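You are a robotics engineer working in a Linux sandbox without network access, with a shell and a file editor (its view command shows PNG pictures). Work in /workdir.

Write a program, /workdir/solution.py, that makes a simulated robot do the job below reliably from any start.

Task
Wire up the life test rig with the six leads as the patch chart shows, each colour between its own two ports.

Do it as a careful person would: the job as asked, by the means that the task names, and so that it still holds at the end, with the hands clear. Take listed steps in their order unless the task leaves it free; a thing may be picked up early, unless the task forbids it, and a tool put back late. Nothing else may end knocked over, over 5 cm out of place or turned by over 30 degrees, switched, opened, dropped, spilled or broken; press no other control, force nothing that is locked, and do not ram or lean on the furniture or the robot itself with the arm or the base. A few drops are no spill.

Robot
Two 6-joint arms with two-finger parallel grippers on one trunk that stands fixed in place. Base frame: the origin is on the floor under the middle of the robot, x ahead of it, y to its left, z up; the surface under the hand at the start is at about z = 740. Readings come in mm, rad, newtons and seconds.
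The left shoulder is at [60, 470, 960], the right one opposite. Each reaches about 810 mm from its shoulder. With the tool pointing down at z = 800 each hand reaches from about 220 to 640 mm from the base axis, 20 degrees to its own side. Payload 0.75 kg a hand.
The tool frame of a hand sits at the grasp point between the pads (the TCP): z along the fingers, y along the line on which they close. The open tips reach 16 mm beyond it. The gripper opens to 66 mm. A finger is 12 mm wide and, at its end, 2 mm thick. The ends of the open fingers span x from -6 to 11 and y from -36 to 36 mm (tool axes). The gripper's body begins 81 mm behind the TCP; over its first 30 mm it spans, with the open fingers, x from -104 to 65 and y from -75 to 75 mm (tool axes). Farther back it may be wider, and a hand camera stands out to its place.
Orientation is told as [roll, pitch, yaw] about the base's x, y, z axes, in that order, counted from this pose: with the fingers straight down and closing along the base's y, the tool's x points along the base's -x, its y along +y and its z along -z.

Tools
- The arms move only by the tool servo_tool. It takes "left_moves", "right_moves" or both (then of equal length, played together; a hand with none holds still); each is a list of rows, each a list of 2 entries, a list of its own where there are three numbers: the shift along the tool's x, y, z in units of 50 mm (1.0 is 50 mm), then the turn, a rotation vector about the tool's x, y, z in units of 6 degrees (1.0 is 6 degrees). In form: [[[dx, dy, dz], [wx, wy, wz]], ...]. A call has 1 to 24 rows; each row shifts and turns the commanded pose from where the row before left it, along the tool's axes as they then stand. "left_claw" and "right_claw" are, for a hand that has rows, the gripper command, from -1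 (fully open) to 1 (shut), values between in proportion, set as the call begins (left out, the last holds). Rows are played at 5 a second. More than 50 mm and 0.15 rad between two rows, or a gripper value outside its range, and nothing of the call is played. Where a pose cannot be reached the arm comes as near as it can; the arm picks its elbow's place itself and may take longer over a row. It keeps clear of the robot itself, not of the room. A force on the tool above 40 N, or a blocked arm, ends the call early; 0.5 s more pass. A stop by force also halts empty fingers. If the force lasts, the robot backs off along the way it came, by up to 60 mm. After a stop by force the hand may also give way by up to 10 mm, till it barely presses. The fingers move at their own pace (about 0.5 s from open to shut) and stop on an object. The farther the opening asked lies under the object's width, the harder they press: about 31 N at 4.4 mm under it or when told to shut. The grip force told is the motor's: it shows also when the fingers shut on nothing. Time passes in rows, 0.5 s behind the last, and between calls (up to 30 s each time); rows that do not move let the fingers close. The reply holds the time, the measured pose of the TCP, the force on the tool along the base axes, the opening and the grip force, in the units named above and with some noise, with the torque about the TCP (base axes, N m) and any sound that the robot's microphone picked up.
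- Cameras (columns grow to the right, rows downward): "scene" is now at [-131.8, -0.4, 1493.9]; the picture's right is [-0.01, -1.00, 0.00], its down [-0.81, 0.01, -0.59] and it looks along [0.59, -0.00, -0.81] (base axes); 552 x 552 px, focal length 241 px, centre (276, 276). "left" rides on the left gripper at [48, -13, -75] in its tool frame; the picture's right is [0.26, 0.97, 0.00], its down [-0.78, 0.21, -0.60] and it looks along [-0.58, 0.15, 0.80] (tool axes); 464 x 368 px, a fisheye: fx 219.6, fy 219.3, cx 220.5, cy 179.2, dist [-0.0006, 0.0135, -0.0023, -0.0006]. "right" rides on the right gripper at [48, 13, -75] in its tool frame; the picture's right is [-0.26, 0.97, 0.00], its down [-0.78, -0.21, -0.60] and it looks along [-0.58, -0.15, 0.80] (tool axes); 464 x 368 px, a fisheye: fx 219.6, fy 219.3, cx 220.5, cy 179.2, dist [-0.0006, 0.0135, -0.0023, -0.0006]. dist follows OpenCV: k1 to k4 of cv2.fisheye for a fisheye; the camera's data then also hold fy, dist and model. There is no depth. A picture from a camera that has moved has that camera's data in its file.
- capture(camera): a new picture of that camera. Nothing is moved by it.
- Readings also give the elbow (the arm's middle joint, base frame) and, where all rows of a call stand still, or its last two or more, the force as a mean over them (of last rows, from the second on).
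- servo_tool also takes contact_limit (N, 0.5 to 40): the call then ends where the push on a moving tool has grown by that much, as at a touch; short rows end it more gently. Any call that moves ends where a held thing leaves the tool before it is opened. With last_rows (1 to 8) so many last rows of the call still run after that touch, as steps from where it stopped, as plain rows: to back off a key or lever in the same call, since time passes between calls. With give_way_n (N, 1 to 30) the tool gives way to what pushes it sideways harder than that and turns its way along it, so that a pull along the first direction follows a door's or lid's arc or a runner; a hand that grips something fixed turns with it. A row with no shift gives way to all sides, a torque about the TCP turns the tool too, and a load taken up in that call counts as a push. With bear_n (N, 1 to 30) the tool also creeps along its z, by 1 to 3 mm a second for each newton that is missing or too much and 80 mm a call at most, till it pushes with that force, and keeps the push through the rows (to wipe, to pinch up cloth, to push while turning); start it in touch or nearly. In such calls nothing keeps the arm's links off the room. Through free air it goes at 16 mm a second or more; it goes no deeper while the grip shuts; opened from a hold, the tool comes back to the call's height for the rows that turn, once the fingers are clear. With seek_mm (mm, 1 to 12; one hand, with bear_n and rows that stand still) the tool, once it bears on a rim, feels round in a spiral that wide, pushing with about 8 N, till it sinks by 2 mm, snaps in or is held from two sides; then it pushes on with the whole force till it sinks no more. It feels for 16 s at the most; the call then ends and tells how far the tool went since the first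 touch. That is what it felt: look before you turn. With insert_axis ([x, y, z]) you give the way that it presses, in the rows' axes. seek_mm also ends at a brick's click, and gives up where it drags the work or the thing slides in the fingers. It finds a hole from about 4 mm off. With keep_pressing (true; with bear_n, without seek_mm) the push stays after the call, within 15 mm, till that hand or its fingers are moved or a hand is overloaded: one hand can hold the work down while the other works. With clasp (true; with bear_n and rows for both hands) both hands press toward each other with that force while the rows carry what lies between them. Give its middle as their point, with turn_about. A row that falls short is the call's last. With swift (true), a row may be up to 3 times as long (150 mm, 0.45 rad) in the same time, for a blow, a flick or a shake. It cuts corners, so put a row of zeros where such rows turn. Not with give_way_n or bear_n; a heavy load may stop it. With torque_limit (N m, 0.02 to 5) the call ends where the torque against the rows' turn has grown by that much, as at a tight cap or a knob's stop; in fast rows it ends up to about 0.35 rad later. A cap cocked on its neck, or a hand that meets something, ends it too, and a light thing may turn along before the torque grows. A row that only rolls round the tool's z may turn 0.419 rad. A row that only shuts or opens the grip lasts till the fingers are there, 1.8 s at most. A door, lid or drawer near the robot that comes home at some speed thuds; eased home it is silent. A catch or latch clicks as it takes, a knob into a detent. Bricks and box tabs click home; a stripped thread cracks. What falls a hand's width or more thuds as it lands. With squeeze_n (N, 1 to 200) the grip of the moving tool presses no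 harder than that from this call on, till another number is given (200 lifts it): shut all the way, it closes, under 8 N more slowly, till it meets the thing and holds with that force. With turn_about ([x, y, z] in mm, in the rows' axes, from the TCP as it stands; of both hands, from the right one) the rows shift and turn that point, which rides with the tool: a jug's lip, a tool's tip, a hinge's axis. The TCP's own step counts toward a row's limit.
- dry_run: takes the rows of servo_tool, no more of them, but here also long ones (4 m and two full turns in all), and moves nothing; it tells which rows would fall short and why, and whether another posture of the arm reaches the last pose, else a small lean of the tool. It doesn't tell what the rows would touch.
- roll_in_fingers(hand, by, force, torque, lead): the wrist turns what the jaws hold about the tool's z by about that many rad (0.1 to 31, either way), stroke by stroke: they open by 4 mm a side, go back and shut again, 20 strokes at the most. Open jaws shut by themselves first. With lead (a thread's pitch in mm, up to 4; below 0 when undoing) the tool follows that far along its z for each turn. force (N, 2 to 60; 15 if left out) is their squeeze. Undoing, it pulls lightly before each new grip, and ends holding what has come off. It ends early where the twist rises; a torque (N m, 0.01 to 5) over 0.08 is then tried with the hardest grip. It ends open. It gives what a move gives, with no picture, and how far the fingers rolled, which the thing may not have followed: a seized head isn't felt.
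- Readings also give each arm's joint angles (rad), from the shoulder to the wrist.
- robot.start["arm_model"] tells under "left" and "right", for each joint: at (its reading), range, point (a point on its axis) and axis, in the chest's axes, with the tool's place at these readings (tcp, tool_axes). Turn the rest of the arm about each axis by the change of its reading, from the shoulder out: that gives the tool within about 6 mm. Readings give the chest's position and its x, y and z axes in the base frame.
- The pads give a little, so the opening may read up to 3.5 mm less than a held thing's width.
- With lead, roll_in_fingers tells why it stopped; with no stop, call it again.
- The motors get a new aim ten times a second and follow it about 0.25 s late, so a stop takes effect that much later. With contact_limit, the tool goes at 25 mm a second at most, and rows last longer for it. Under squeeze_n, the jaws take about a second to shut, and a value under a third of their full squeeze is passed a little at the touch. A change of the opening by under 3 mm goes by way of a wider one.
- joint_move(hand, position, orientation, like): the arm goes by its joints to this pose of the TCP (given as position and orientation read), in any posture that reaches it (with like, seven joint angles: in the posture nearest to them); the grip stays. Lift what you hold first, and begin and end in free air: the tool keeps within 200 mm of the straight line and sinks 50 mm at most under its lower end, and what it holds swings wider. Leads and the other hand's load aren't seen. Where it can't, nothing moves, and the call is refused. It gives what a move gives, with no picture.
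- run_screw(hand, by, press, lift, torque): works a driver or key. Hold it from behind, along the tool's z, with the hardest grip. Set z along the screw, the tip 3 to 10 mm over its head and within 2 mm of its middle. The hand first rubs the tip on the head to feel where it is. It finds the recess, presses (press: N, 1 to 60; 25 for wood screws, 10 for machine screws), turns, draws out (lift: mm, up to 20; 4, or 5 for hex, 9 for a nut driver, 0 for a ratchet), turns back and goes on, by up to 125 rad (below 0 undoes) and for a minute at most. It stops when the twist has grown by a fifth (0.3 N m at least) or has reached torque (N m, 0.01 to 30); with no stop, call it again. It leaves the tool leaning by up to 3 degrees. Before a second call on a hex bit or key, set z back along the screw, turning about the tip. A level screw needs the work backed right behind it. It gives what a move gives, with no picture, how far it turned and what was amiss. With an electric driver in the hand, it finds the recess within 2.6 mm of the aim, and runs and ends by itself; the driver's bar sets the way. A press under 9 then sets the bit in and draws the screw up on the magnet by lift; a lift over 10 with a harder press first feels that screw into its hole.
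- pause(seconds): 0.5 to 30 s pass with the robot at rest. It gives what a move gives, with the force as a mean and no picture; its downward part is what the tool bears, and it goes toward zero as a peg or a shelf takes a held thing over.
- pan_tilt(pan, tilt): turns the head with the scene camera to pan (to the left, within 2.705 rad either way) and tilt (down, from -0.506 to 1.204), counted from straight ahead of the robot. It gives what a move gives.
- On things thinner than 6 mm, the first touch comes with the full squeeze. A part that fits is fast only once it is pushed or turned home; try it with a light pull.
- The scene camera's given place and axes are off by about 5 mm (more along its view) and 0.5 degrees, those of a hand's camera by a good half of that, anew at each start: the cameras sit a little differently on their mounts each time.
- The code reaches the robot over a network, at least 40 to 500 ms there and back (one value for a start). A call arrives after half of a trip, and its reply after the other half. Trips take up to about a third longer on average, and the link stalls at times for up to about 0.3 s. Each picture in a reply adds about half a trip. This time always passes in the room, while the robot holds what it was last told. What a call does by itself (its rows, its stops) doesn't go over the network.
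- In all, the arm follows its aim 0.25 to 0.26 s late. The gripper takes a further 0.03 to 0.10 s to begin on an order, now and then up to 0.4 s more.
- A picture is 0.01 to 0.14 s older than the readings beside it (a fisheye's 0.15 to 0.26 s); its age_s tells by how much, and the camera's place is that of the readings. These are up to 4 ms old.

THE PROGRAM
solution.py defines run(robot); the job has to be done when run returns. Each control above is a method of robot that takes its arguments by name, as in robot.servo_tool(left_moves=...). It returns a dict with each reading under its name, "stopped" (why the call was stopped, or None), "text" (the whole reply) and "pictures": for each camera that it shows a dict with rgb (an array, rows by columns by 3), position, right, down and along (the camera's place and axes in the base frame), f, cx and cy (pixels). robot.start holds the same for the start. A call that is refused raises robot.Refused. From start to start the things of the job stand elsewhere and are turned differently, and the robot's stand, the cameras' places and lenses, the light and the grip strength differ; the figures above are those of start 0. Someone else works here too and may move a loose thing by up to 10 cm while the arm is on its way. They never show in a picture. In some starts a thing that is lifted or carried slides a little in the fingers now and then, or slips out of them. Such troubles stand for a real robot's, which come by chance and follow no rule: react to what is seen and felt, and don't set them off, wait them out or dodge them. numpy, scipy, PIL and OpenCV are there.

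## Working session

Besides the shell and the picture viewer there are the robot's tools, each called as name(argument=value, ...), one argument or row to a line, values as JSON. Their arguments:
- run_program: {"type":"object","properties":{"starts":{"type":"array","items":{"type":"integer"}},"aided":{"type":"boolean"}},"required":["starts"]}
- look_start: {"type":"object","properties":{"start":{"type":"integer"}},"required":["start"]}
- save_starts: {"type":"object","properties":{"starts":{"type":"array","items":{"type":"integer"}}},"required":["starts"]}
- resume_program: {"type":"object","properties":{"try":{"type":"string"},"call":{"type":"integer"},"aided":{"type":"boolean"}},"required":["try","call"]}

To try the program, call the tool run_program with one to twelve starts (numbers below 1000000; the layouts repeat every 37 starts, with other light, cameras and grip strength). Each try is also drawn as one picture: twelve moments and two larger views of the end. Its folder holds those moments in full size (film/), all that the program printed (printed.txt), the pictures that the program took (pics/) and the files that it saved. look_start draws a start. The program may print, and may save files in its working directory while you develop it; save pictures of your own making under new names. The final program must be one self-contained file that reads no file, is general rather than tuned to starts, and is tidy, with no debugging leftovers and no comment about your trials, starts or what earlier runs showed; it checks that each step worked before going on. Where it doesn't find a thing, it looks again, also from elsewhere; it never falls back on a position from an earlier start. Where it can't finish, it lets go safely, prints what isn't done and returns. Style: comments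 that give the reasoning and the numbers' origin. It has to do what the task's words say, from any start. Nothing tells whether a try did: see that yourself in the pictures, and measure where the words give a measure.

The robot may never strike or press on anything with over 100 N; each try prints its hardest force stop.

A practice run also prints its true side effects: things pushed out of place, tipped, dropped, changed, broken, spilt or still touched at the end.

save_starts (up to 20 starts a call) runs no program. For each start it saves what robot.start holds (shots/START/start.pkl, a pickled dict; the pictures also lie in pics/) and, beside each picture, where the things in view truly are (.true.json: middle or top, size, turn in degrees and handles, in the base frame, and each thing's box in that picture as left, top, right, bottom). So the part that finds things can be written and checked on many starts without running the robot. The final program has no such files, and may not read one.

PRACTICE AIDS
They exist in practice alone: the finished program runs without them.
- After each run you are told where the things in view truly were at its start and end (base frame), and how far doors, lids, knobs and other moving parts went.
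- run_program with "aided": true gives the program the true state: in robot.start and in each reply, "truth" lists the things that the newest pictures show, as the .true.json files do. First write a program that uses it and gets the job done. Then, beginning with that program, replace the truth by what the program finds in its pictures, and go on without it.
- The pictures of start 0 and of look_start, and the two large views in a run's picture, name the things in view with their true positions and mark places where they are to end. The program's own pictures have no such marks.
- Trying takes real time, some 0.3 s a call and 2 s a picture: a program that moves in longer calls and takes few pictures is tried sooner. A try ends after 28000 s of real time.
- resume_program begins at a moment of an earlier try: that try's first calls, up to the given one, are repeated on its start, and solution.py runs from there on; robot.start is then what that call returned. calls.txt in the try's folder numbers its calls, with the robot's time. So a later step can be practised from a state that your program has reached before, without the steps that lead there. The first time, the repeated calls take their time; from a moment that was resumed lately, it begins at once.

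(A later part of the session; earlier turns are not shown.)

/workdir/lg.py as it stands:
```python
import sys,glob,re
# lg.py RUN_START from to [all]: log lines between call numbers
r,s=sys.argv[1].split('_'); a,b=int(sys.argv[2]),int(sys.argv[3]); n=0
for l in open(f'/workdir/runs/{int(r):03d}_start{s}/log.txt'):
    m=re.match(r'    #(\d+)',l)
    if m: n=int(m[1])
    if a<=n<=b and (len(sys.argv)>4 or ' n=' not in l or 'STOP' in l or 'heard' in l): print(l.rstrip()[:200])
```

```bash
cd /workdir && python lg.py 44_27 385 412 all | cut -c1-200 | grep -v "push\|miss"; cat t_smoke.py; python lg.py 44_27 176 186 | cut -c1-200; grep "^boxes" runs/044_start27/log.txt | cut -c1-100
```

```text
    #385 pic 82 right yellow
sight goal (-0.46 0.42 0.36) tip (25.2 -0.16 27.9) -0.07 5.10 off (2.35 11.7 -0.11)
FEEL -0.28
sight goal (-0.46 0.42 0.36) tip (25.3 -0.13 27.6) -0.07 5.09 off (2.10 11.7 -0.02)
    #386 [655.7] r n=8 (544 12.1 849) F (5.0 6.0 -0.00) op 11.80
    #387 [657.6] r n=6 (544 7.9 844) F (7.0 8.0 -0.00) op 11.80
    #388 [659.6] r n=6 (543 10.1 845) F (5.0 7.0 0.00) op 11.80
    #389 [661.6] r n=6 (544 8.4 845) F (5.0 7.0 0.00) op 11.80
    #390 [663.4] r n=5 (543 7.5 835) F (-8.0 -12.0 9.0) op 11.80
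  entry (1.26 -0.95 -0.73) -8.57
    #391 [664.6] r n=2 (543 8.0 835) F (2.00 2.00 10.0) op 11.80
    #392 [665.8] r n=2 (543 8.3 829) F (6.0 7.0 9.0) op 11.80
    #393 [667.0] r n=2 (544 9.0 827) F (-2.00 -6.0 15.0) op 11.80
    #394 [668.2] r n=2 (544 8.7 823) F (7.0 8.0 17.0) op 11.80  [heard: snap]
    #395 [669.4] r n=2 (544 8.7 822) F (-2.00 -6.0 23.0) op 11.80
PECK 13.51 True 13.51 seen (1.35 -0.82 -0.73) (0.00 0.00 0.00) 0
    #396 [670.8] r n=3 (543 9.1 822) F (-8.0 -9.0 2.00) op 11.80
    #397 [671.8] r n=1 (543 9.1 822) F (-6.0 -9.0 1.00) op 11.80
    #398 pic 83 right yellow
sight goal (-0.57 0.64 0.76) tip (26.3 0.15 27.7) -0.04 4.74 off (0.67 -0.11 -14.9)
standing -0.58
    #399 [673.6] r n=2 (543 9.1 822) F (-1.00 -1.00 2.00) op 11.80
    #400 [674.8] r n=1 (543 9.0 822) F (-2.00 -4.0 1.00) op 21.80
    #401 [676.6] r n=5 (513 -0.20 859) F (12.0 15.0 -6.0) op 21.80
== yellow
    #402 [679.4] r n=17 (457 -88 890) F (-5.0 -4.0 -5.0) op 65.80 STOP stopped in row 11 (right hand): the force on the tool passed its limit at 40 N (the readings are from after th
travel stopped stopped in row 11 (right hand): the force on the tool passed its limit at 40 N (the readings are from after the stop); the commanded pose is now the measured one
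    #403 [681.8] r n=8 (518 -0.40 873) F (-10.0 -12.0 3.0) op 65.80
    #404 [683.8] r n=6 (472 -48.6 896) F (10.0 12.0 -4.0) op 65.80
adrift
    #405 [685.0] r n=2 (471 -47.7 928) F (2.00 2.00 -13.0) op 65.80
    #406 [686.0] r n=0 (470 -47.5 924) F (1.00 3.0 3.0) op 65.80
    #407 [689.9] r n=15 (418 -213 873) F (2.00 3.0 4.0) op 65.80  [heard: pop]
    #408 [690.8] r n=1 (417 -213 872) F (1.00 2.00 4.0) op 65.80
    #409 pic 84 right inspect
inspect right (393 -220 746) [[(404 -184) -2.34 0.92] [(453 -138) 0.70 0.33]]
staging 33.60
plan yellow lead in sample A right (404 -184) -2.34 0.17 0 [(393 -220) -2.03 right]
    #410 [693.0] r n=2 (399 -178 797) F (2.00 2.00 4.0) op 42.70
    #411 [694.0] r n=1 (399 -178 796) F (0.00 1.00 4.0) op 42.70
    #412 pic 85 right hover
hover [[(0.63 0.35) 0.03 0.92]]
gaps (inf inf) (inf inf) False
from fake import *
from sh import pics,dec,sheet
import time,sys,dev
class LL:
    def say(s,*a):
        if V or a[0]=='hang' and H: print('   ',*map(fmt,a))
    def keep(s): pass
V='v' in sys.argv; H='h' in sys.argv
dev.L=LL(); ims=[]
COL=dict(red=(255,0,0),green=(0,255,0),blue=(60,120,255),yellow=(255,255,0),white=(255,255,255),black=(0,0,0))
for s in map(int,sys.argv[1].split(',')):
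    cell=cell_from(sorted(glob.glob(f'runs/028_start{s}/state*.pkl'),key=lambda f:int(f.split('state')[-1][:-4]))[0],s-37); job=Job(cell)
    P=[p for p in pics(f'28_{s}') if p['cam']=='scene']; v=View(dec(P[1])).moved(cell.head_shift)
    cell.link.capture=lambda c:v.picture
    if 's' in sys.argv: job.burdened=lambda *a,n=itertools.count(): next(n)%2==0
    job.ground=Ground(v,(450,30),(260,600),cell.bench.solids); done=[]
    g=level_grid((450,30),(270,620),TABLE+5,1.8); im=np.ascontiguousarray(cv2.remap(v.rgb,v.pixels(g).astype(np.float32),None,cv2.INTER_CUBIC))
    px=lambda p:(int((650-p[1])/1.8),int((720-p[0])/1.8))
    def arrow(p,a,c,t=2): cv2.arrowedLine(im,px(p-20*heading(a)),px(p+25*heading(a)),COL[c],t)
    for col in job.order():
        t=time.process_time(); c0=cell.link.readings['clock']; out=f'{s} {col}'
        pl=job.ground.plugs(col)[:2]; job.tried=[]
        try:
          for step in range(5):
            if not job.sockets(col,False): break
            (socket,taker),*later=job.course(col)
            plan=job.plan(pl,job.ground,taker)
            if not plan: out+=' NONE'; break
            plug,grasp,laid=plan
            cell.travel(grasp.arm,grasp.joints(plug,HOVER),opening=JAWS); job.touch_down(grasp,plug); grasp.arm.play([grasp.arm.aim],opening=0); cell.held=grasp
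            grip=grasp.grip(plug,*grasp.arm.pose())
            if laid:
                c=''
                if not job.sockets(col,True):
                    c,e=job.trails(col,grasp.arm,plug.place,laid.place[None],np.array([laid.angle])); c='%.0f'%c[0]
                    cv2.polylines(im,[np.array([px(e[0]),px(laid.shifted(-STRAIGHT,0).place),px(laid.place)])],False,COL[col],1); cv2.circle(im,px(e[0]),4,COL[col],1)
                job.lay(laid); pl=[laid]; out+=f' | {grasp.arm.side[0]} t{grasp.turn:.0f} {grasp.tilt:.1f} lay {fmt(laid.place[:2])} {laid.angle:.1f} {c}'; arrow(laid.place,laid.angle,col,1); continue
            ins=Insertion(cell,taker,socket,grip); ins.sight=lambda:None; ins.measure=lambda *a:None; ins.standing=lambda:0
            if later:
                place,landing=job.landing_for_port(col,taker,plug.place,socket,later[0][1]); via=job.paying_out(col,plug.place,landing,socket.place,ins.posture)
                pl=[Plug(col,place,bearing(landing-socket.place),1)]; arrow(place,pl[0].angle,col); out+=f' land d{norm((place-socket.place)[:2]):.0f}'
            else: via=job.overhead(job.sockets(col,True)[0],socket.place,55)
            miss=sum(taker.passing(taker.q,p) is None for p in via)
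            ins.approach(via); ins.release(); out+=f' | {taker.side[0]} {socket.box.name[0]}{socket.name} b{len(ins.beside())}'+(f' miss{miss}' if miss else '')
        except Trouble as e: out+=f' TROUBLE {e}'; job.let_go(col)
        job.ground.evidence[col]*=0
        print(out,'cpu %.1f sim %.0f'%(time.process_time()-t,cell.link.readings['clock']-c0),flush=True)
    ims.append(im)
sheet(ims,2)
print('swift rows',cell.link.robot.swifts)
    #177 pic 36 left black
sight goal (0.11 1.02 0.06) tip (22.6 1.32 26.7) -0.10 6.04 off (0.28 0.31 -13.9)
standing 0.26
== white
    #182 pic 37 scene
MOVED battery 0.52 (-7.5 2.50 0.09)
    #185 pic 38 left survey
survey 18
boxes [(423 95 -0.12) (568 229 0.01) (557 34.9 0.05)] shift (-7.6 -10.3) [(0.02 -0.00 0.00 -0.10 -0.
boxes [(421 93 -0.12) (558 230 0.16) (555 32.8 0.05)] shift (-9.5 -12.4) [(0.02 -0.01 0.00 -0.10 -0.
boxes [(390 38.1 -0.09) (558 232 0.20) (519 -12.7 0.29)] shift (-11.8 -23.3) [(0.02 -0.01 0.01 -0.09
boxes [(389 32.7 -0.09) (558 226 0.20) (518 -18.7 0.28)] shift (-10.8 -14.9) [(0.02 -0.01 0.00 -0.10
```

```bash
cd /workdir && wc -l src/*.py && cat src/l_run.py | cut -c1-220 && cat ed.py build.py
```

```text
   148 src/a_geom.py
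   222 src/b_arm.py
   191 src/c_box.py
    40 src/d_survey.py
   132 src/e_plug.py
    97 src/f_chart.py
   151 src/g_hand.py
    68 src/h_held.py
   201 src/i_cell.py
   358 src/j_insert.py
   535 src/k_job.py
    94 src/l_run.py
  2237 total
# ---------------------------------------------------------------------------
# The three boxes: depth, width and height, the ports' pitch and the x of their
# row, as measured in pictures of the hand cameras. The print on each panel is
# traced from such pictures too, and kept as a PNG of one bit.
# ---------------------------------------------------------------------------
BOXES = [
    ("sample", (96.3, 219.5, 45.1), 43.33, -10.93, ("EARTH", "FEED", "A", "B", "C"), """
        iVBORw0KGgoAAAANSUhEUgAAA3AAAAGQAQAAAADHSr/RAAAIQUlEQVR42u2dS67bNhSGKRCIOgiqaQdF1WV0dJWlZAl32EFqKc0gwyypCrqJDlV0AwQ6YQGCLB+Sr0T9
        8iUjyWnS8wP2tRXmfOTh+9gWGSORSCQSiUQikUgkEolEIpFIJBKJRPoPqQx/XlY/2efXyj61ptfsUhvBCqNYaVQ7HIere8YKxYwxorRP9p19Np19KFbZF/Zh5IE4m/VC
        F86oszwE3Ef70Ky27+tjcc0TrvY499L86XGtLfLRODHhFMLJ03Bj6WbOnPJwNM7McbZM/r0qjDTKtR9xAu59V5uy95eMvTKwV4Xpa8XqI2lXXGcb6ei0WjP/3j6VinH3
        8tiWaXEOMxajUhOOcRleHl06HeMYC09n4PQNHDPsXFx5Ps5AXHcObtlUSjnh+rvhfMsUx+NmHUHNnOkKZsw5uLHuzF/qinPjWRi+zsMZ3zhGnLCjpz4L1wdc/4STdvD0
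        s/sZHcFannDVhKvChHRG6caJe4HjvvLOxHVzZ9rKk6fh/PS6aJlu1XciLu53tnj6RGfOx8ww61TmNFwfD9Hu5Vm4bj0jWHFz4qgSTa/jlPcV4OBsLu+Cm0rH/d/iLjjb
        dLh2TaU4bTaXy25uF7Tl4Tj98yOazXWpuN3dHT6q+A1IcGYYKKcZwe9L9NGlszbfmutsLiOcOnoVvcaNM4Jh/v0JpdNLnBxxzfHTax1w2g//V5zfwroL/Qk4C5twrusV
        wm9htZ0PHOpyaBzn3W+afcO+dy8ffvnQT5c/ujZ6ZACHRCKRSCQSiUQikUgkEolEIpFIJBKJRCKRSCQSiUQikUgkEolEIpFIJBLpyxGH9wOoxl80LuV+37jLgP9BCbgK
        77hQhp8mfboBfx3kgxtko4Y2MgyE6wK4AtnwP6HZY8A7yKjV1QbZ8L9H6pBhbGDAVQeKbdDtMlw51lnOMDBmY5VlXw6FyrEuc4aBMRurLPtyGFgOucPAmI2Vl0uDstyg
        LOcYmLIhkNtWWXa3J1k1zRwDUzYkctsqywZ5KMfAlFoht8Wpg9tiD2UYuJZaI7fFHgpuiz2UYeBaagPdJlNwGQaupcapFXJb7KEMA0+pO1RLCrkt9lCGgauTIw+NqXUK
        rkU4Dg1s4XDqGlZIhoGrk6MKGVObFJxBuBIa2MLh1A2skAwD11raSN09j8sx8JRaoEaRg0sxkJe6RfWfh+M3U/fP43IMPKWWx+LqLFydj5OH4wxq3V8wbngeV2bhynNx
        A+EI92m4/3M3/6xj5oG4O813d57NP9Na5U4rsTuvM3NS31xF5+H6YxftfAuXsaO4uQNK3JLc2p59+oarOGA7eXP3mojL2FpjXN7evL4ROMgIBSQZ2IxTNKiWcFylgm7b
        CnTkRGFuRI1Swzj8RowpIyaWZmDyEI6gZUT80gxMHsIrpox4ZpqByUNw1tVp0doMA5OHYJkVbFbDDgNjlnF0R6SFvjMMjFnGvX+AWd5lgE13ywQ2OuR4tctAsNEhGwo6
        XuwywMa7gAIbA/REt8uA/wdU6ALmrRI7DZBIJBKJRCKRSJ9fLY4loMVuvfE9sQwVW4EZuEfYfbQP34pyDbDQp+Hw/m6vN0uQ48Zk7V4PweGP/+XdcHwrFJCjCrTBBgZs
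        yq1AxzG4HoVgzCm4rl7j7KXS7L3JO7Drjray14dVSndMTAJuPPLLnZ8m460/wrk78ZcrXGMTpgxjhb8xfTgXRfOo7zQbOL7CtcZlIg3nTjUTrgnwqHU1KCSGcfAqGqeM
        +X2GW7Su5h+MK9Y4tbrauHv2OxcPzmmP7OXCmU1w5qLyGgG+DQpxbkSJrrbuDD9hqe5oNilZM8cNE27u/1a0GTi2bGdmwmmHUxOu/9afimAb+CM37xeGLE4m4ly23rAY
        V0s3ds9xejzyyx2zwRVbFMe6OA1XgNnADdkB987W1YRTAcma3uPquX3rYpnUMgsUDHWJLa5r+0qxDVwlF0a2cP3zOG/UuovVfSnmOH4DpxCuTMGpgLtYHN/ElWpupK8V
        HjO7uPdiXOtw1Q0cj3B6jfujWk01W7jLZcLpWd3NWuYcxzEOflLTw7p78zA5U4djMwKue+EOgHnlcHpupKt00koM4Zx51dhCeZypzVO/s2OXNSMjXOlOEYU4kYKzmZI1
        a7q2czgznVY4+MOdXBB/hfPnOyUsazFOeZzlzHHhgJcB4KpNXFrpVCFr6zUd4d5m41SaMwNOAVwP6q7S4NxLuM7caCpcNlfc2wXONRUR4eptXJ/UEbgvhmS+I7TTbO7B
        7iQkhOshbngepwKudUPVdVTh4ZgZ2M1rA5Y7YRATSaOK+x1RUyxwevw8BQxiDVovhxkhHfdg/TjDqSWuVM90sUZPa4XnZwSHc6PmDZxMwbUqab6rhlJcbBtZ4rjC8127
        C2fr2M0FFzuMRbj54kFEOIFwjUpZq2g3OLfW8jauEfP/sInTCPdmhesKcVksHjzu2u/srDREOJmCCwu/NlpnGouTD4vZPOCmMXNZVzk4v6yNVtG6Zkw8sLLng8X9MMcJ
        sIrG392AOL/8jR3/nX28jjroDBdtSdyHxU0qTuH2stoBjTi53nD5/94m4hI3XEVUOhmNTI1K6Xd+JC0TcEyFScif6lksWoof5ldLsTCIKRDvq1KiVI/28aMp+vLvD2+Y
        +XURK9nCcYBzW6tdkYcNnBucVt2jMrowe3FdONkTTK8SRY32hXFu4QSKie0LUlUB1yUsHo4IwfmCbeD69fi/N8DoV/WrxQqO+B0QPr2FOyE47PsAhziFIq0744s3cAIF
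        u3YGa8NGGX5h8pyPLZxexMXoSkYikUgkEolEIpFIJBKJRPo69C9qy8OEimxX5gAAAABJRU5ErkJggg=="""),
    ("battery", (94.7, 147.5, 60.1), 45.45, -10.89, ("EARTH", "POS", "NEG"), """
        iVBORw0KGgoAAAANSUhEUgAAAlgAAAGQAQAAAABaTiM1AAAIHUlEQVR42u2cPc7kNhKGKdMLZssLGOYVHDowwKv4GBsMhjR8AB/BV9HAF5GxgVMBThRoxa0ii9RPswWq
        WzMY7NYbdH+tGT3iT7FYlMQSgsVisVgsFovFYrFYLBaL9b8htRyPyGFMf5gwtlK6SLFhSIBy3AViuLC0smTo4TOECX9oPF3jgS6ExMA/fCNLY4kknaiRaMZ4CRBCFXwP
        jaxYOzwhts2MH1NmjbG5qMwNcsjSVBGDpbOFNad2i98tilc3VKEDa4n/Hlobv4ssS42isaausEJq+lT/BsOKLLdjjdTkWG9J39dY0RzwrLCyevz+LdW/xSQS63cirKzJ
        YFl1mLqLrFnFjt+yRrjCGM1PNxoYseDiEw2CjlhDHIkm1rOR9XdkjVvWEFnImKCHPR1pYH2KNjGICquLLLSxNpaKVTJ9sirkbFmzsGinrnVAZteysnpiicyy/YssubLc
        Aj0MP74XL7Dwh4xWHlmWWOJVltqwAh2+yAorS2SWCSK8zoJiHFjjFVZ0C2TtyNJbln+DZXcsHX55hSWTbds5+da3WOpGlk4+ytzBMskPI2t+nUWNnuYHvaTpcWUN11lu
        ySw7vVsumk/BIN5myQ1rfJOl6BwYQO5dVp5qwEm8zTI0BYLzSg5ZJpZ/gWVpmgdE2LLECywyCXT2B9Z02e5ziNWFP99ldfmULvw7tZwkX3jdR8vSLBTUEYvmDnWFtUYM
        OdiS23nI+AssXaKiHcvlufbKvG1K5OcooJR53g5XYwAbxIGVYxMT1qmqjeU2rEVkny0jy+d5pZW1rEuHlaVjXNiXgd/AAgsKVZaNrLE5xoxBllgjeFNYECoCQ8Fv28qC
        oDstCDyx5nw4xvwQ3/vWOBrPGbu8kEJLm8kmUnx/Za2AK6ElsqYKy19awyArdKEsxjQx83roytoqsn5dWbn/yzrtwpovsn5ZWXLLmq6tRY91pHhHlO7QpVsus7rc/7nJ
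        ZWg1iXjZINZ+FM7nAZCDz2Y3Lb2CEoG164Ntqz/Iqv7RWqymOwV8W4nFYrFYLBaLxWKxWCwWi8VisVgsFovF+mok689hdf0xqD19dGjqz63r70N35480XfVB7JP3ofXp
        k+mu/rD5yfvQ9vTpu6o/BH/yDNqdvnKt6w/6XfUSmzcG6h1Tfdpcf/4vw+njdxdqxe7q7yWo89cCQrXY+V2HWoOEs26stHJ+B6PSI887MhVgrhdgrDbuU8tPBVjqBZiq
        jfvUKFIBQr0Ac7VxnxoFsXwTqztnmTrLVatOrOmc1VcrE6od9ZRlX2DNZ2b/0DVUmWPVU6c/NfzPwBqrlTlWXZ+zwguscM6amljmFRY1zLEZz1ndSyz/xVhzE8u+wtL1
        7j1nyZdYPbOY9cVZd9r95xiPX6vPuYP1Ofz9LfPQnfPj1xoD3Bnn3Mm6My68M169M46+M76/c91x53roznXarevHO9e15vJ6e/oi9wGe3J948i76+f2JJ/dNnryLfn7f
        5Nb7OXfeZxK6fvin+uFLG69YLBaLxWKxvi79nGImHwMq/w6J4kQbgzZXgrMPQnwjxH9iQNq1btF0KX6NwWRXAvMOvlVPqYx06zbUFNjLkjbHE8sLPcrEcq15jNLaQZfP
        gSJR+DXGdUcs7djMGmJ8nz8Taygs2bwPNa21bPz/ppQAN7ZmlmreH5tYLrJsWDftrizdvG83TLj5Gy6MW9OnvJsfjyXWgpkSXFtHQsNgfp8xbr8fKQ9FYaXVBVnydjUw
        5dK7TR9Dh9kZM9VgWoCBcm3EFQWwUjaumbLFbJcQs5C4XXzBzbM/in8Wlpll3JOOLD1uWbHJodpdEA8sFfsKDGb+ILTPLD3jOEysLq90lpUF+OU4WOBSuEE3fEpN2q8s
        FTZJKI4sbJB/HVkTsYYQ/tqxFhVzWO1YYWU9Lq9cnxKZjG5Qoduy1KLiwO7duGH53PY1lo8pHExvBrmIQ7mINW1YfWFVlueCWDD+wTIzy2F76eh2ertUWN0zFiB8ZLkq
        q1QHWAPZapXlYzYGLFcHY8Vv+5FYpow7ubjI6p+w+swaIsv2q60WVi6YXOyYxuNQZS0xCYkZEusTnYYZFBILSlKci1wMsaYqC+zLGW8m2yMrFwGH50QsWfy9XPSUWDOO
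        nx/6R9ZHYIHlbFlugUFPrK7cpZBQ1A3reB8CWYvBNhG7cqEvJNY6S8hZbVgP+c4wd1mwVdaQWD3lK0usZcfaT0Q42OAY9vuR1WdW2covF7ls2v6BFdM3FJZ3K8sXlsqJ
        DMANGWDNf4xVlkgscBEd2r1dWYLsS5QUMRKq9vtq93XWaD6FHSvGACuLhiSywjoe3SML7Ge0nlimX2OTeFJk6czC9H/Ff3VV1mS981tWyrlWWKqw3IZ1zMECba8mBSyL
        rI8b/5UI3Y617FmH3DDgNBV4GwsOAvrx48bnxERI5A/Wctmw8fdHVljU0M0wioYHlowBE+ZjkI8sV2XpXsxG6DoLyobEwjLUjzEsOLSXBZYXH4xQg0DWOj+mtoIT0yex
        dFjn7WM+PTB4Bd7jWyF7mO6+E2rHGtAaMHvLjhU9EJjcQ54/WQ3I0lDCgGlBX6bn3I8KWUMshG/MM5NYbs5h056FE7wOrYlAEsuGv8O0yZACLBk2cWFb3E8Z0zaRJrVX
        ZnnZnBsmsXSJfbMvxBxBidW1x6t9vn2+i8nRDkZKVdoc36f2SqsEtZk70KZkainbmkqnuMTdGgasGf6FMv+o5vQ3nix5KCus3bMDX490TrXkJRWLxWKxWCwWi8Visf5P
        9V8uLesMKjfAhAAAAABJRU5ErkJggg=="""),
    ("counter", (91.7, 178.0, 60.0), 42.21, -8.80, ("COM", "1", "2", "3"), """
        iVBORw0KGgoAAAANSUhEUgAAAtAAAAGQAQAAAACvnGrAAAAIgUlEQVR42u2cP47cNhTGyTAAGwNKE8BFYPkILrcIohwjXXwEl1sYSwUuXOYIOUc6pXKZK8iVy6izDAhk
        HklpPFp9pKj17GaTvG+hnZmn0Y+S+O89kiMhWCwWi8VisVgsFovFYrFYD6RqWN69Dv+nxsqPo3L6d/fW1u8n7Y3N1Lz50F99RW9/FOLqmdqBarfozfzaCaHcbfVCSGTM
        ni86QG+MA0pvyKNrhN6mN6L0xkeEHhLo6iLomtGMfuTo6R8+60kj9CfnLL1Yg9B/Fpz1SNsgGvqiofcz2tKHiYwDvQ7NjPbGuIOwsuCsBzqop9eeSF2gndLzOwwZTURP
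        YYsnMkRjHt1Tm9bTQS29bxf0MBt9Wt4Y0N64nEgXjXl0Rwf4zR8cqSE9RcaYXryKgFThRJYd0z5a0RcD2sZzWxvDFtAddWJxRzTuolv6MnVPhNWf0S1R4g5v1AtahB0i
        pKn30b5DFU8lEdQkwt2c0bTDzmlGdHtCR+M++kr6bRLPCT3MaPGdiOgXMb0Tmg6xMc19tCXXgzZCj2qU5HtE9A8n4+SNY7zpwogr4YkTpVmAviGKFZ7g/2b0YpyU32b0
        MzLfEPZajOJaFqDpjy5wCqc3RbSlKw9GGYxyRjd0hYbAdDGSKu4emmotXbmNV65XaEfp2XO0Ed/Tjmu6TwNt+2givKZSNnqKpk8BTcYbeWYcQ6k37RWVkVd0IoM6gL7W
        a3T7Wp4ZI9q133i0ugN6oO0zWgG0r0nPD6DbDXrKoX2FeaUvgBbBuEY7QttDaDFUOfR0hn5Zgh5nyqskukqgzXgv6Of/GrQ9il6VkGL0C5+Njw0918Y2GmGVOYpGFf3L
        0SNCjwgd2hBf0ceS5klGyrrlO6V3jhYH0TcAvU5vRlPPSFm4tHzjbgfm0XMHdruXOXU9C9r3Mq/mLroIne4byTDqU49uQm98fQhNHN9xn/XosTeOpmFB3xD8dex05bCP
        9ge4U9d9cnFuxKk/V8Ps4oinoYsmH4T685eqAP093dQXdPUvKWv6Be2NI6F7HYyLi+OL3+zClaC/OXlx08qdDJ7abJwdM7n4fIu3tuepzjVs7amqxXgbvbivVYnrDvzr
        dmWsFydYBSe/nb9ZHBUsAcDw2biJCnTYYmhSl8YyMY45xTI9jmWqk7EolhnCQYYO8qNlbgmT4raKwMYzo//2LtqHh9ZHgbRR5Yhobxx/jIReuiW4a0LcSPUqbrvRbkux
        61sKaininapbgfSnD/Tv1yXafU8f/qKN3tqfedCCh1oYzejHUK6Hi6DhgP6QMB6e4Sic9tiZPNG9+Hb56sdlXgaiVRiuPNedZpd0Z41+P01Pwif1x7uOZ9xYLBaLxWKx
        WCwWi8VisVgsFovFYrFYLJaIS5w2knBi0q+y28h0SXSDJmXheiBozCz6l86B04ZGgyZZydgm0H76t0XGzXUqNDUsM/PFNdpXoblraNSZCXSDDmjQATVaPODTswk0XG1g
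        0AHQ2KSnucNvCS24gdsDgrEF6bkumYsbikIU6RAlM+9fIYpGFIUoMrNaoUaUClE0oqjMGosGUWpEqRBFZxadNIjSIEqNKFUGbRClQQdAY0zPJov1Bm3SaIvQLtE4AYpD
        FIMoMT3YQElIKUebNFohioTLVByiGOdS1VEhygG0S6M1oihEkZCSWeGjEaUcLY+iNaIoRMmhq8ughwy6uxta3RXd7xpz6Bqhqxx6QOjxP4fu74bWjxA97BoZ/S/Ixsug
        uaLnGtXj6H+oK7jHDuwe0Flnods1ljgL9+DiqMugu4d1J+Vl0O3Duu4Cok0abSH6gWOZmfKFwZ196JC0RujyQFpnAukKlUudRveoXgyZQYsWHdAVGGVm0EKhHD4w1OLS
        Qy0SZoNLDRA5WAza9NjTiCgTolhYDJKDk+Be1anBuBHlVWp4skL3SqP0oFFlfs2i0AVJeJXwriZzMewbUf2f0L2zsM4lR4IrlMEanYpCBVju/bqHxWKxWCwW638g5WAE
        0SLvqTuGht6aKZ63z6kG5yIT8/b2GNoA9AF3OSfkNCeXBHTHchF8v0qtE+iP5SJAly9ByKlB6AZRahxH+yflfC6XT9bBHUaPRcY5r8LSEdOvl6xAtHFvUIT5DqDjM14a
        X3jMuK5VMNsNelyUgQ+Lq0IwGSiEXsVA7gNAE9dsQ+4JGH0O2HlVCu1do98g9CCaCaS3NYYcmKPVDVoVo5ExxPhtXPBCaH2OtgAtMbr3T33cZgs1QpXr/O2ya/QI0T1A
        mw6h3UClorL+eVq30QO8IQgtBED70mY6slcBXa0qscJtTjG6FU3X+GJHt/0L0Fuj76PqrhnuA+2fWtVSFafT/zL0iNCh9YjougRtEHr7pEI9zYVHeHRbhh6LBkTugsar
        7voEuvV46mWbAjQasZFoVOw4WgG0Qmv2AtodQWvQw2rgLNxCmwJ0BV0Im0f/1ptmH13fBf1rb+p9dAM8QXhDxjN01dsCNPLBNMrGFXooQEvkOepk4ZvRugQNn42sXKo2
        LuhP0z5aJ+ZwM20IoVUJusLe3fZaVm0IXes+ui5tDm+hx310gycFGgu7gtnbM7IEbbD/X0M0dWCxKyhCJ6KWyqK+sennvpGay120TE5IoR7dLOhfCtAq4f4jNPkhPTkR
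        /kG8ogCNmlTf3m/R3htyPd2o8JBs1++iK3j/e4Q23rOjsJbKZRG6RmUvgT7zVMkf2UU3FveWtcv61y15f2t0W4622ahgi+6K/BtfIEGS57FM2+yjYbGmswM16TwCE3dG
        u7d4vKGbm1sj6rY6g/1EZfgpqoxfo7IwpSq/rwgeo1bnklgAbwuj3aTkA6PhWn48n3oZtD44HnIAfXQU5wBaHBx7OoJuDg7GlZcQPK54UNJlfmTCYrFYLBaLxWKxWCwW
        i8W6vP4GH9OSWOdAy+kAAAAASUVORK5CYII="""),
]


def run(robot):
    cell = Cell(Link(robot), [Box(*figures) for figures in BOXES])
    try:
        cell.prepare()
    except Trouble as trouble:
        print(f"not done: no lead is wired, since {trouble}")
        return
    Job(cell).work()
    for socket in cell.bench.sockets:
        if not socket.filled:
            print(f"not done: {socket}")
    print(f"{cell.link.seated} of {len(cell.bench.sockets)} plugs have snapped in")
def sub(f,a,b,n=1):
    s=open(f).read(); assert s.count(a)>=1,(f,a); assert n!=1 or s.count(a)==1,(f,a,s.count(a)); open(f,'w').write(s.replace(a,b))
A,B,C,E,G,H,I,J,K=['src/'+n+'.py' for n in 'a_geom b_arm c_box e_plug g_hand h_held i_cell j_insert k_job'.split()]
# build.py dev|final [out]: one self-contained file from src/
import sys,glob,re,ast
mode=sys.argv[1]; out=sys.argv[2] if len(sys.argv)>2 else 'solution.py'
HEAD='''"""Wire the life test rig with its six leads, as the patch chart shows.

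The head camera finds the three boxes and reads the chart. Close looks by the hand cameras at the print on the
panels then place the boxes and tell what the arms' readings get wrong. Each plug is taken from the bench, laid
down and taken again where it lies badly for its port, set upright over the port, and pushed till it snaps in
and is seen to sit on the panel. A step that fails raises Trouble; the plug is then laid down, and the work goes
on from a fresh look.
"""
'''
s=HEAD+'\n\n'.join(open(f).read().rstrip('\n')+'\n' for f in sorted(glob.glob('src/*.py')))
if mode=='dev':
    d=open('dev.py').read(); d=d[d.index('np.set_printoptions'):]
    d=re.sub(r".*shots/0/start.pkl.*\n","",d)
    s+='\n\nimport time,pickle,traceback\n'+d+'\ndef run(robot): go(robot, cap=2600)\n'
else:
    s=s.replace('note("TROUBLE", trouble)','print(f"{colour} lead: {trouble}")').replace('note("TROUBLE laying", trouble)','print(f"{colour} lead: {trouble}")')
    s='\n'.join(l for l in s.split('\n') if not re.match(r'\s*(note|tag)\(',l) and not l.endswith('# DEV'))
    s=s.replace('self.measure(','self.grip.measure(')
    s=re.sub(r'\n\n\n+(    )',r'\n\n\1',s)
    assert not re.search(r'\b(note|tag)\(|\.off\(',s)
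    tree=ast.parse(s)
    # unused locals, arguments, imports, functions, attributes and constants
    for f in ast.walk(tree):
        if isinstance(f,ast.FunctionDef):
            st={n.id for n in ast.walk(f) if isinstance(n,ast.Name) and isinstance(n.ctx,ast.Store)}|{a.arg for a in f.args.args}
            ld={n.id for n in ast.walk(f) if isinstance(n,ast.Name) and isinstance(n.ctx,ast.Load)}
            if st-ld-{'_','self'}: print('unused in',f.name,st-ld-{'_','self'})
    used={n.id for n in ast.walk(tree) if isinstance(n,ast.Name) and isinstance(n.ctx,ast.Load)}|{n.attr for n in ast.walk(tree) if isinstance(n,ast.Attribute) and isinstance(n.ctx,ast.Load)}
    made={n.name for n in ast.walk(tree) if isinstance(n,(ast.FunctionDef,ast.ClassDef))}|{n.attr for n in ast.walk(tree) if isinstance(n,ast.Attribute) and isinstance(n.ctx,ast.Store)}|{n.id for n in ast.walk(tree) if isinstance(n,ast.Name) and isinstance(n.ctx,ast.Store)}|{a.asname or a.name for n in ast.walk(tree) if isinstance(n,(ast.Import,ast.ImportFrom)) for a in n.names}
    print('never used:',made-used-{'_','run','__init__','__str__'})
    import builtins
    names={n.id for n in ast.walk(tree) if isinstance(n,ast.Name)}-made-set(dir(builtins))-{a.arg for a in ast.walk(tree) if isinstance(a,ast.arg)}
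    print('undefined:',names,'longest line',max(map(len,s.split('\n'))))
compile(s,out,'exec'); open(out,'w').write(s); print(out,s.count('\n'),'lines')
```

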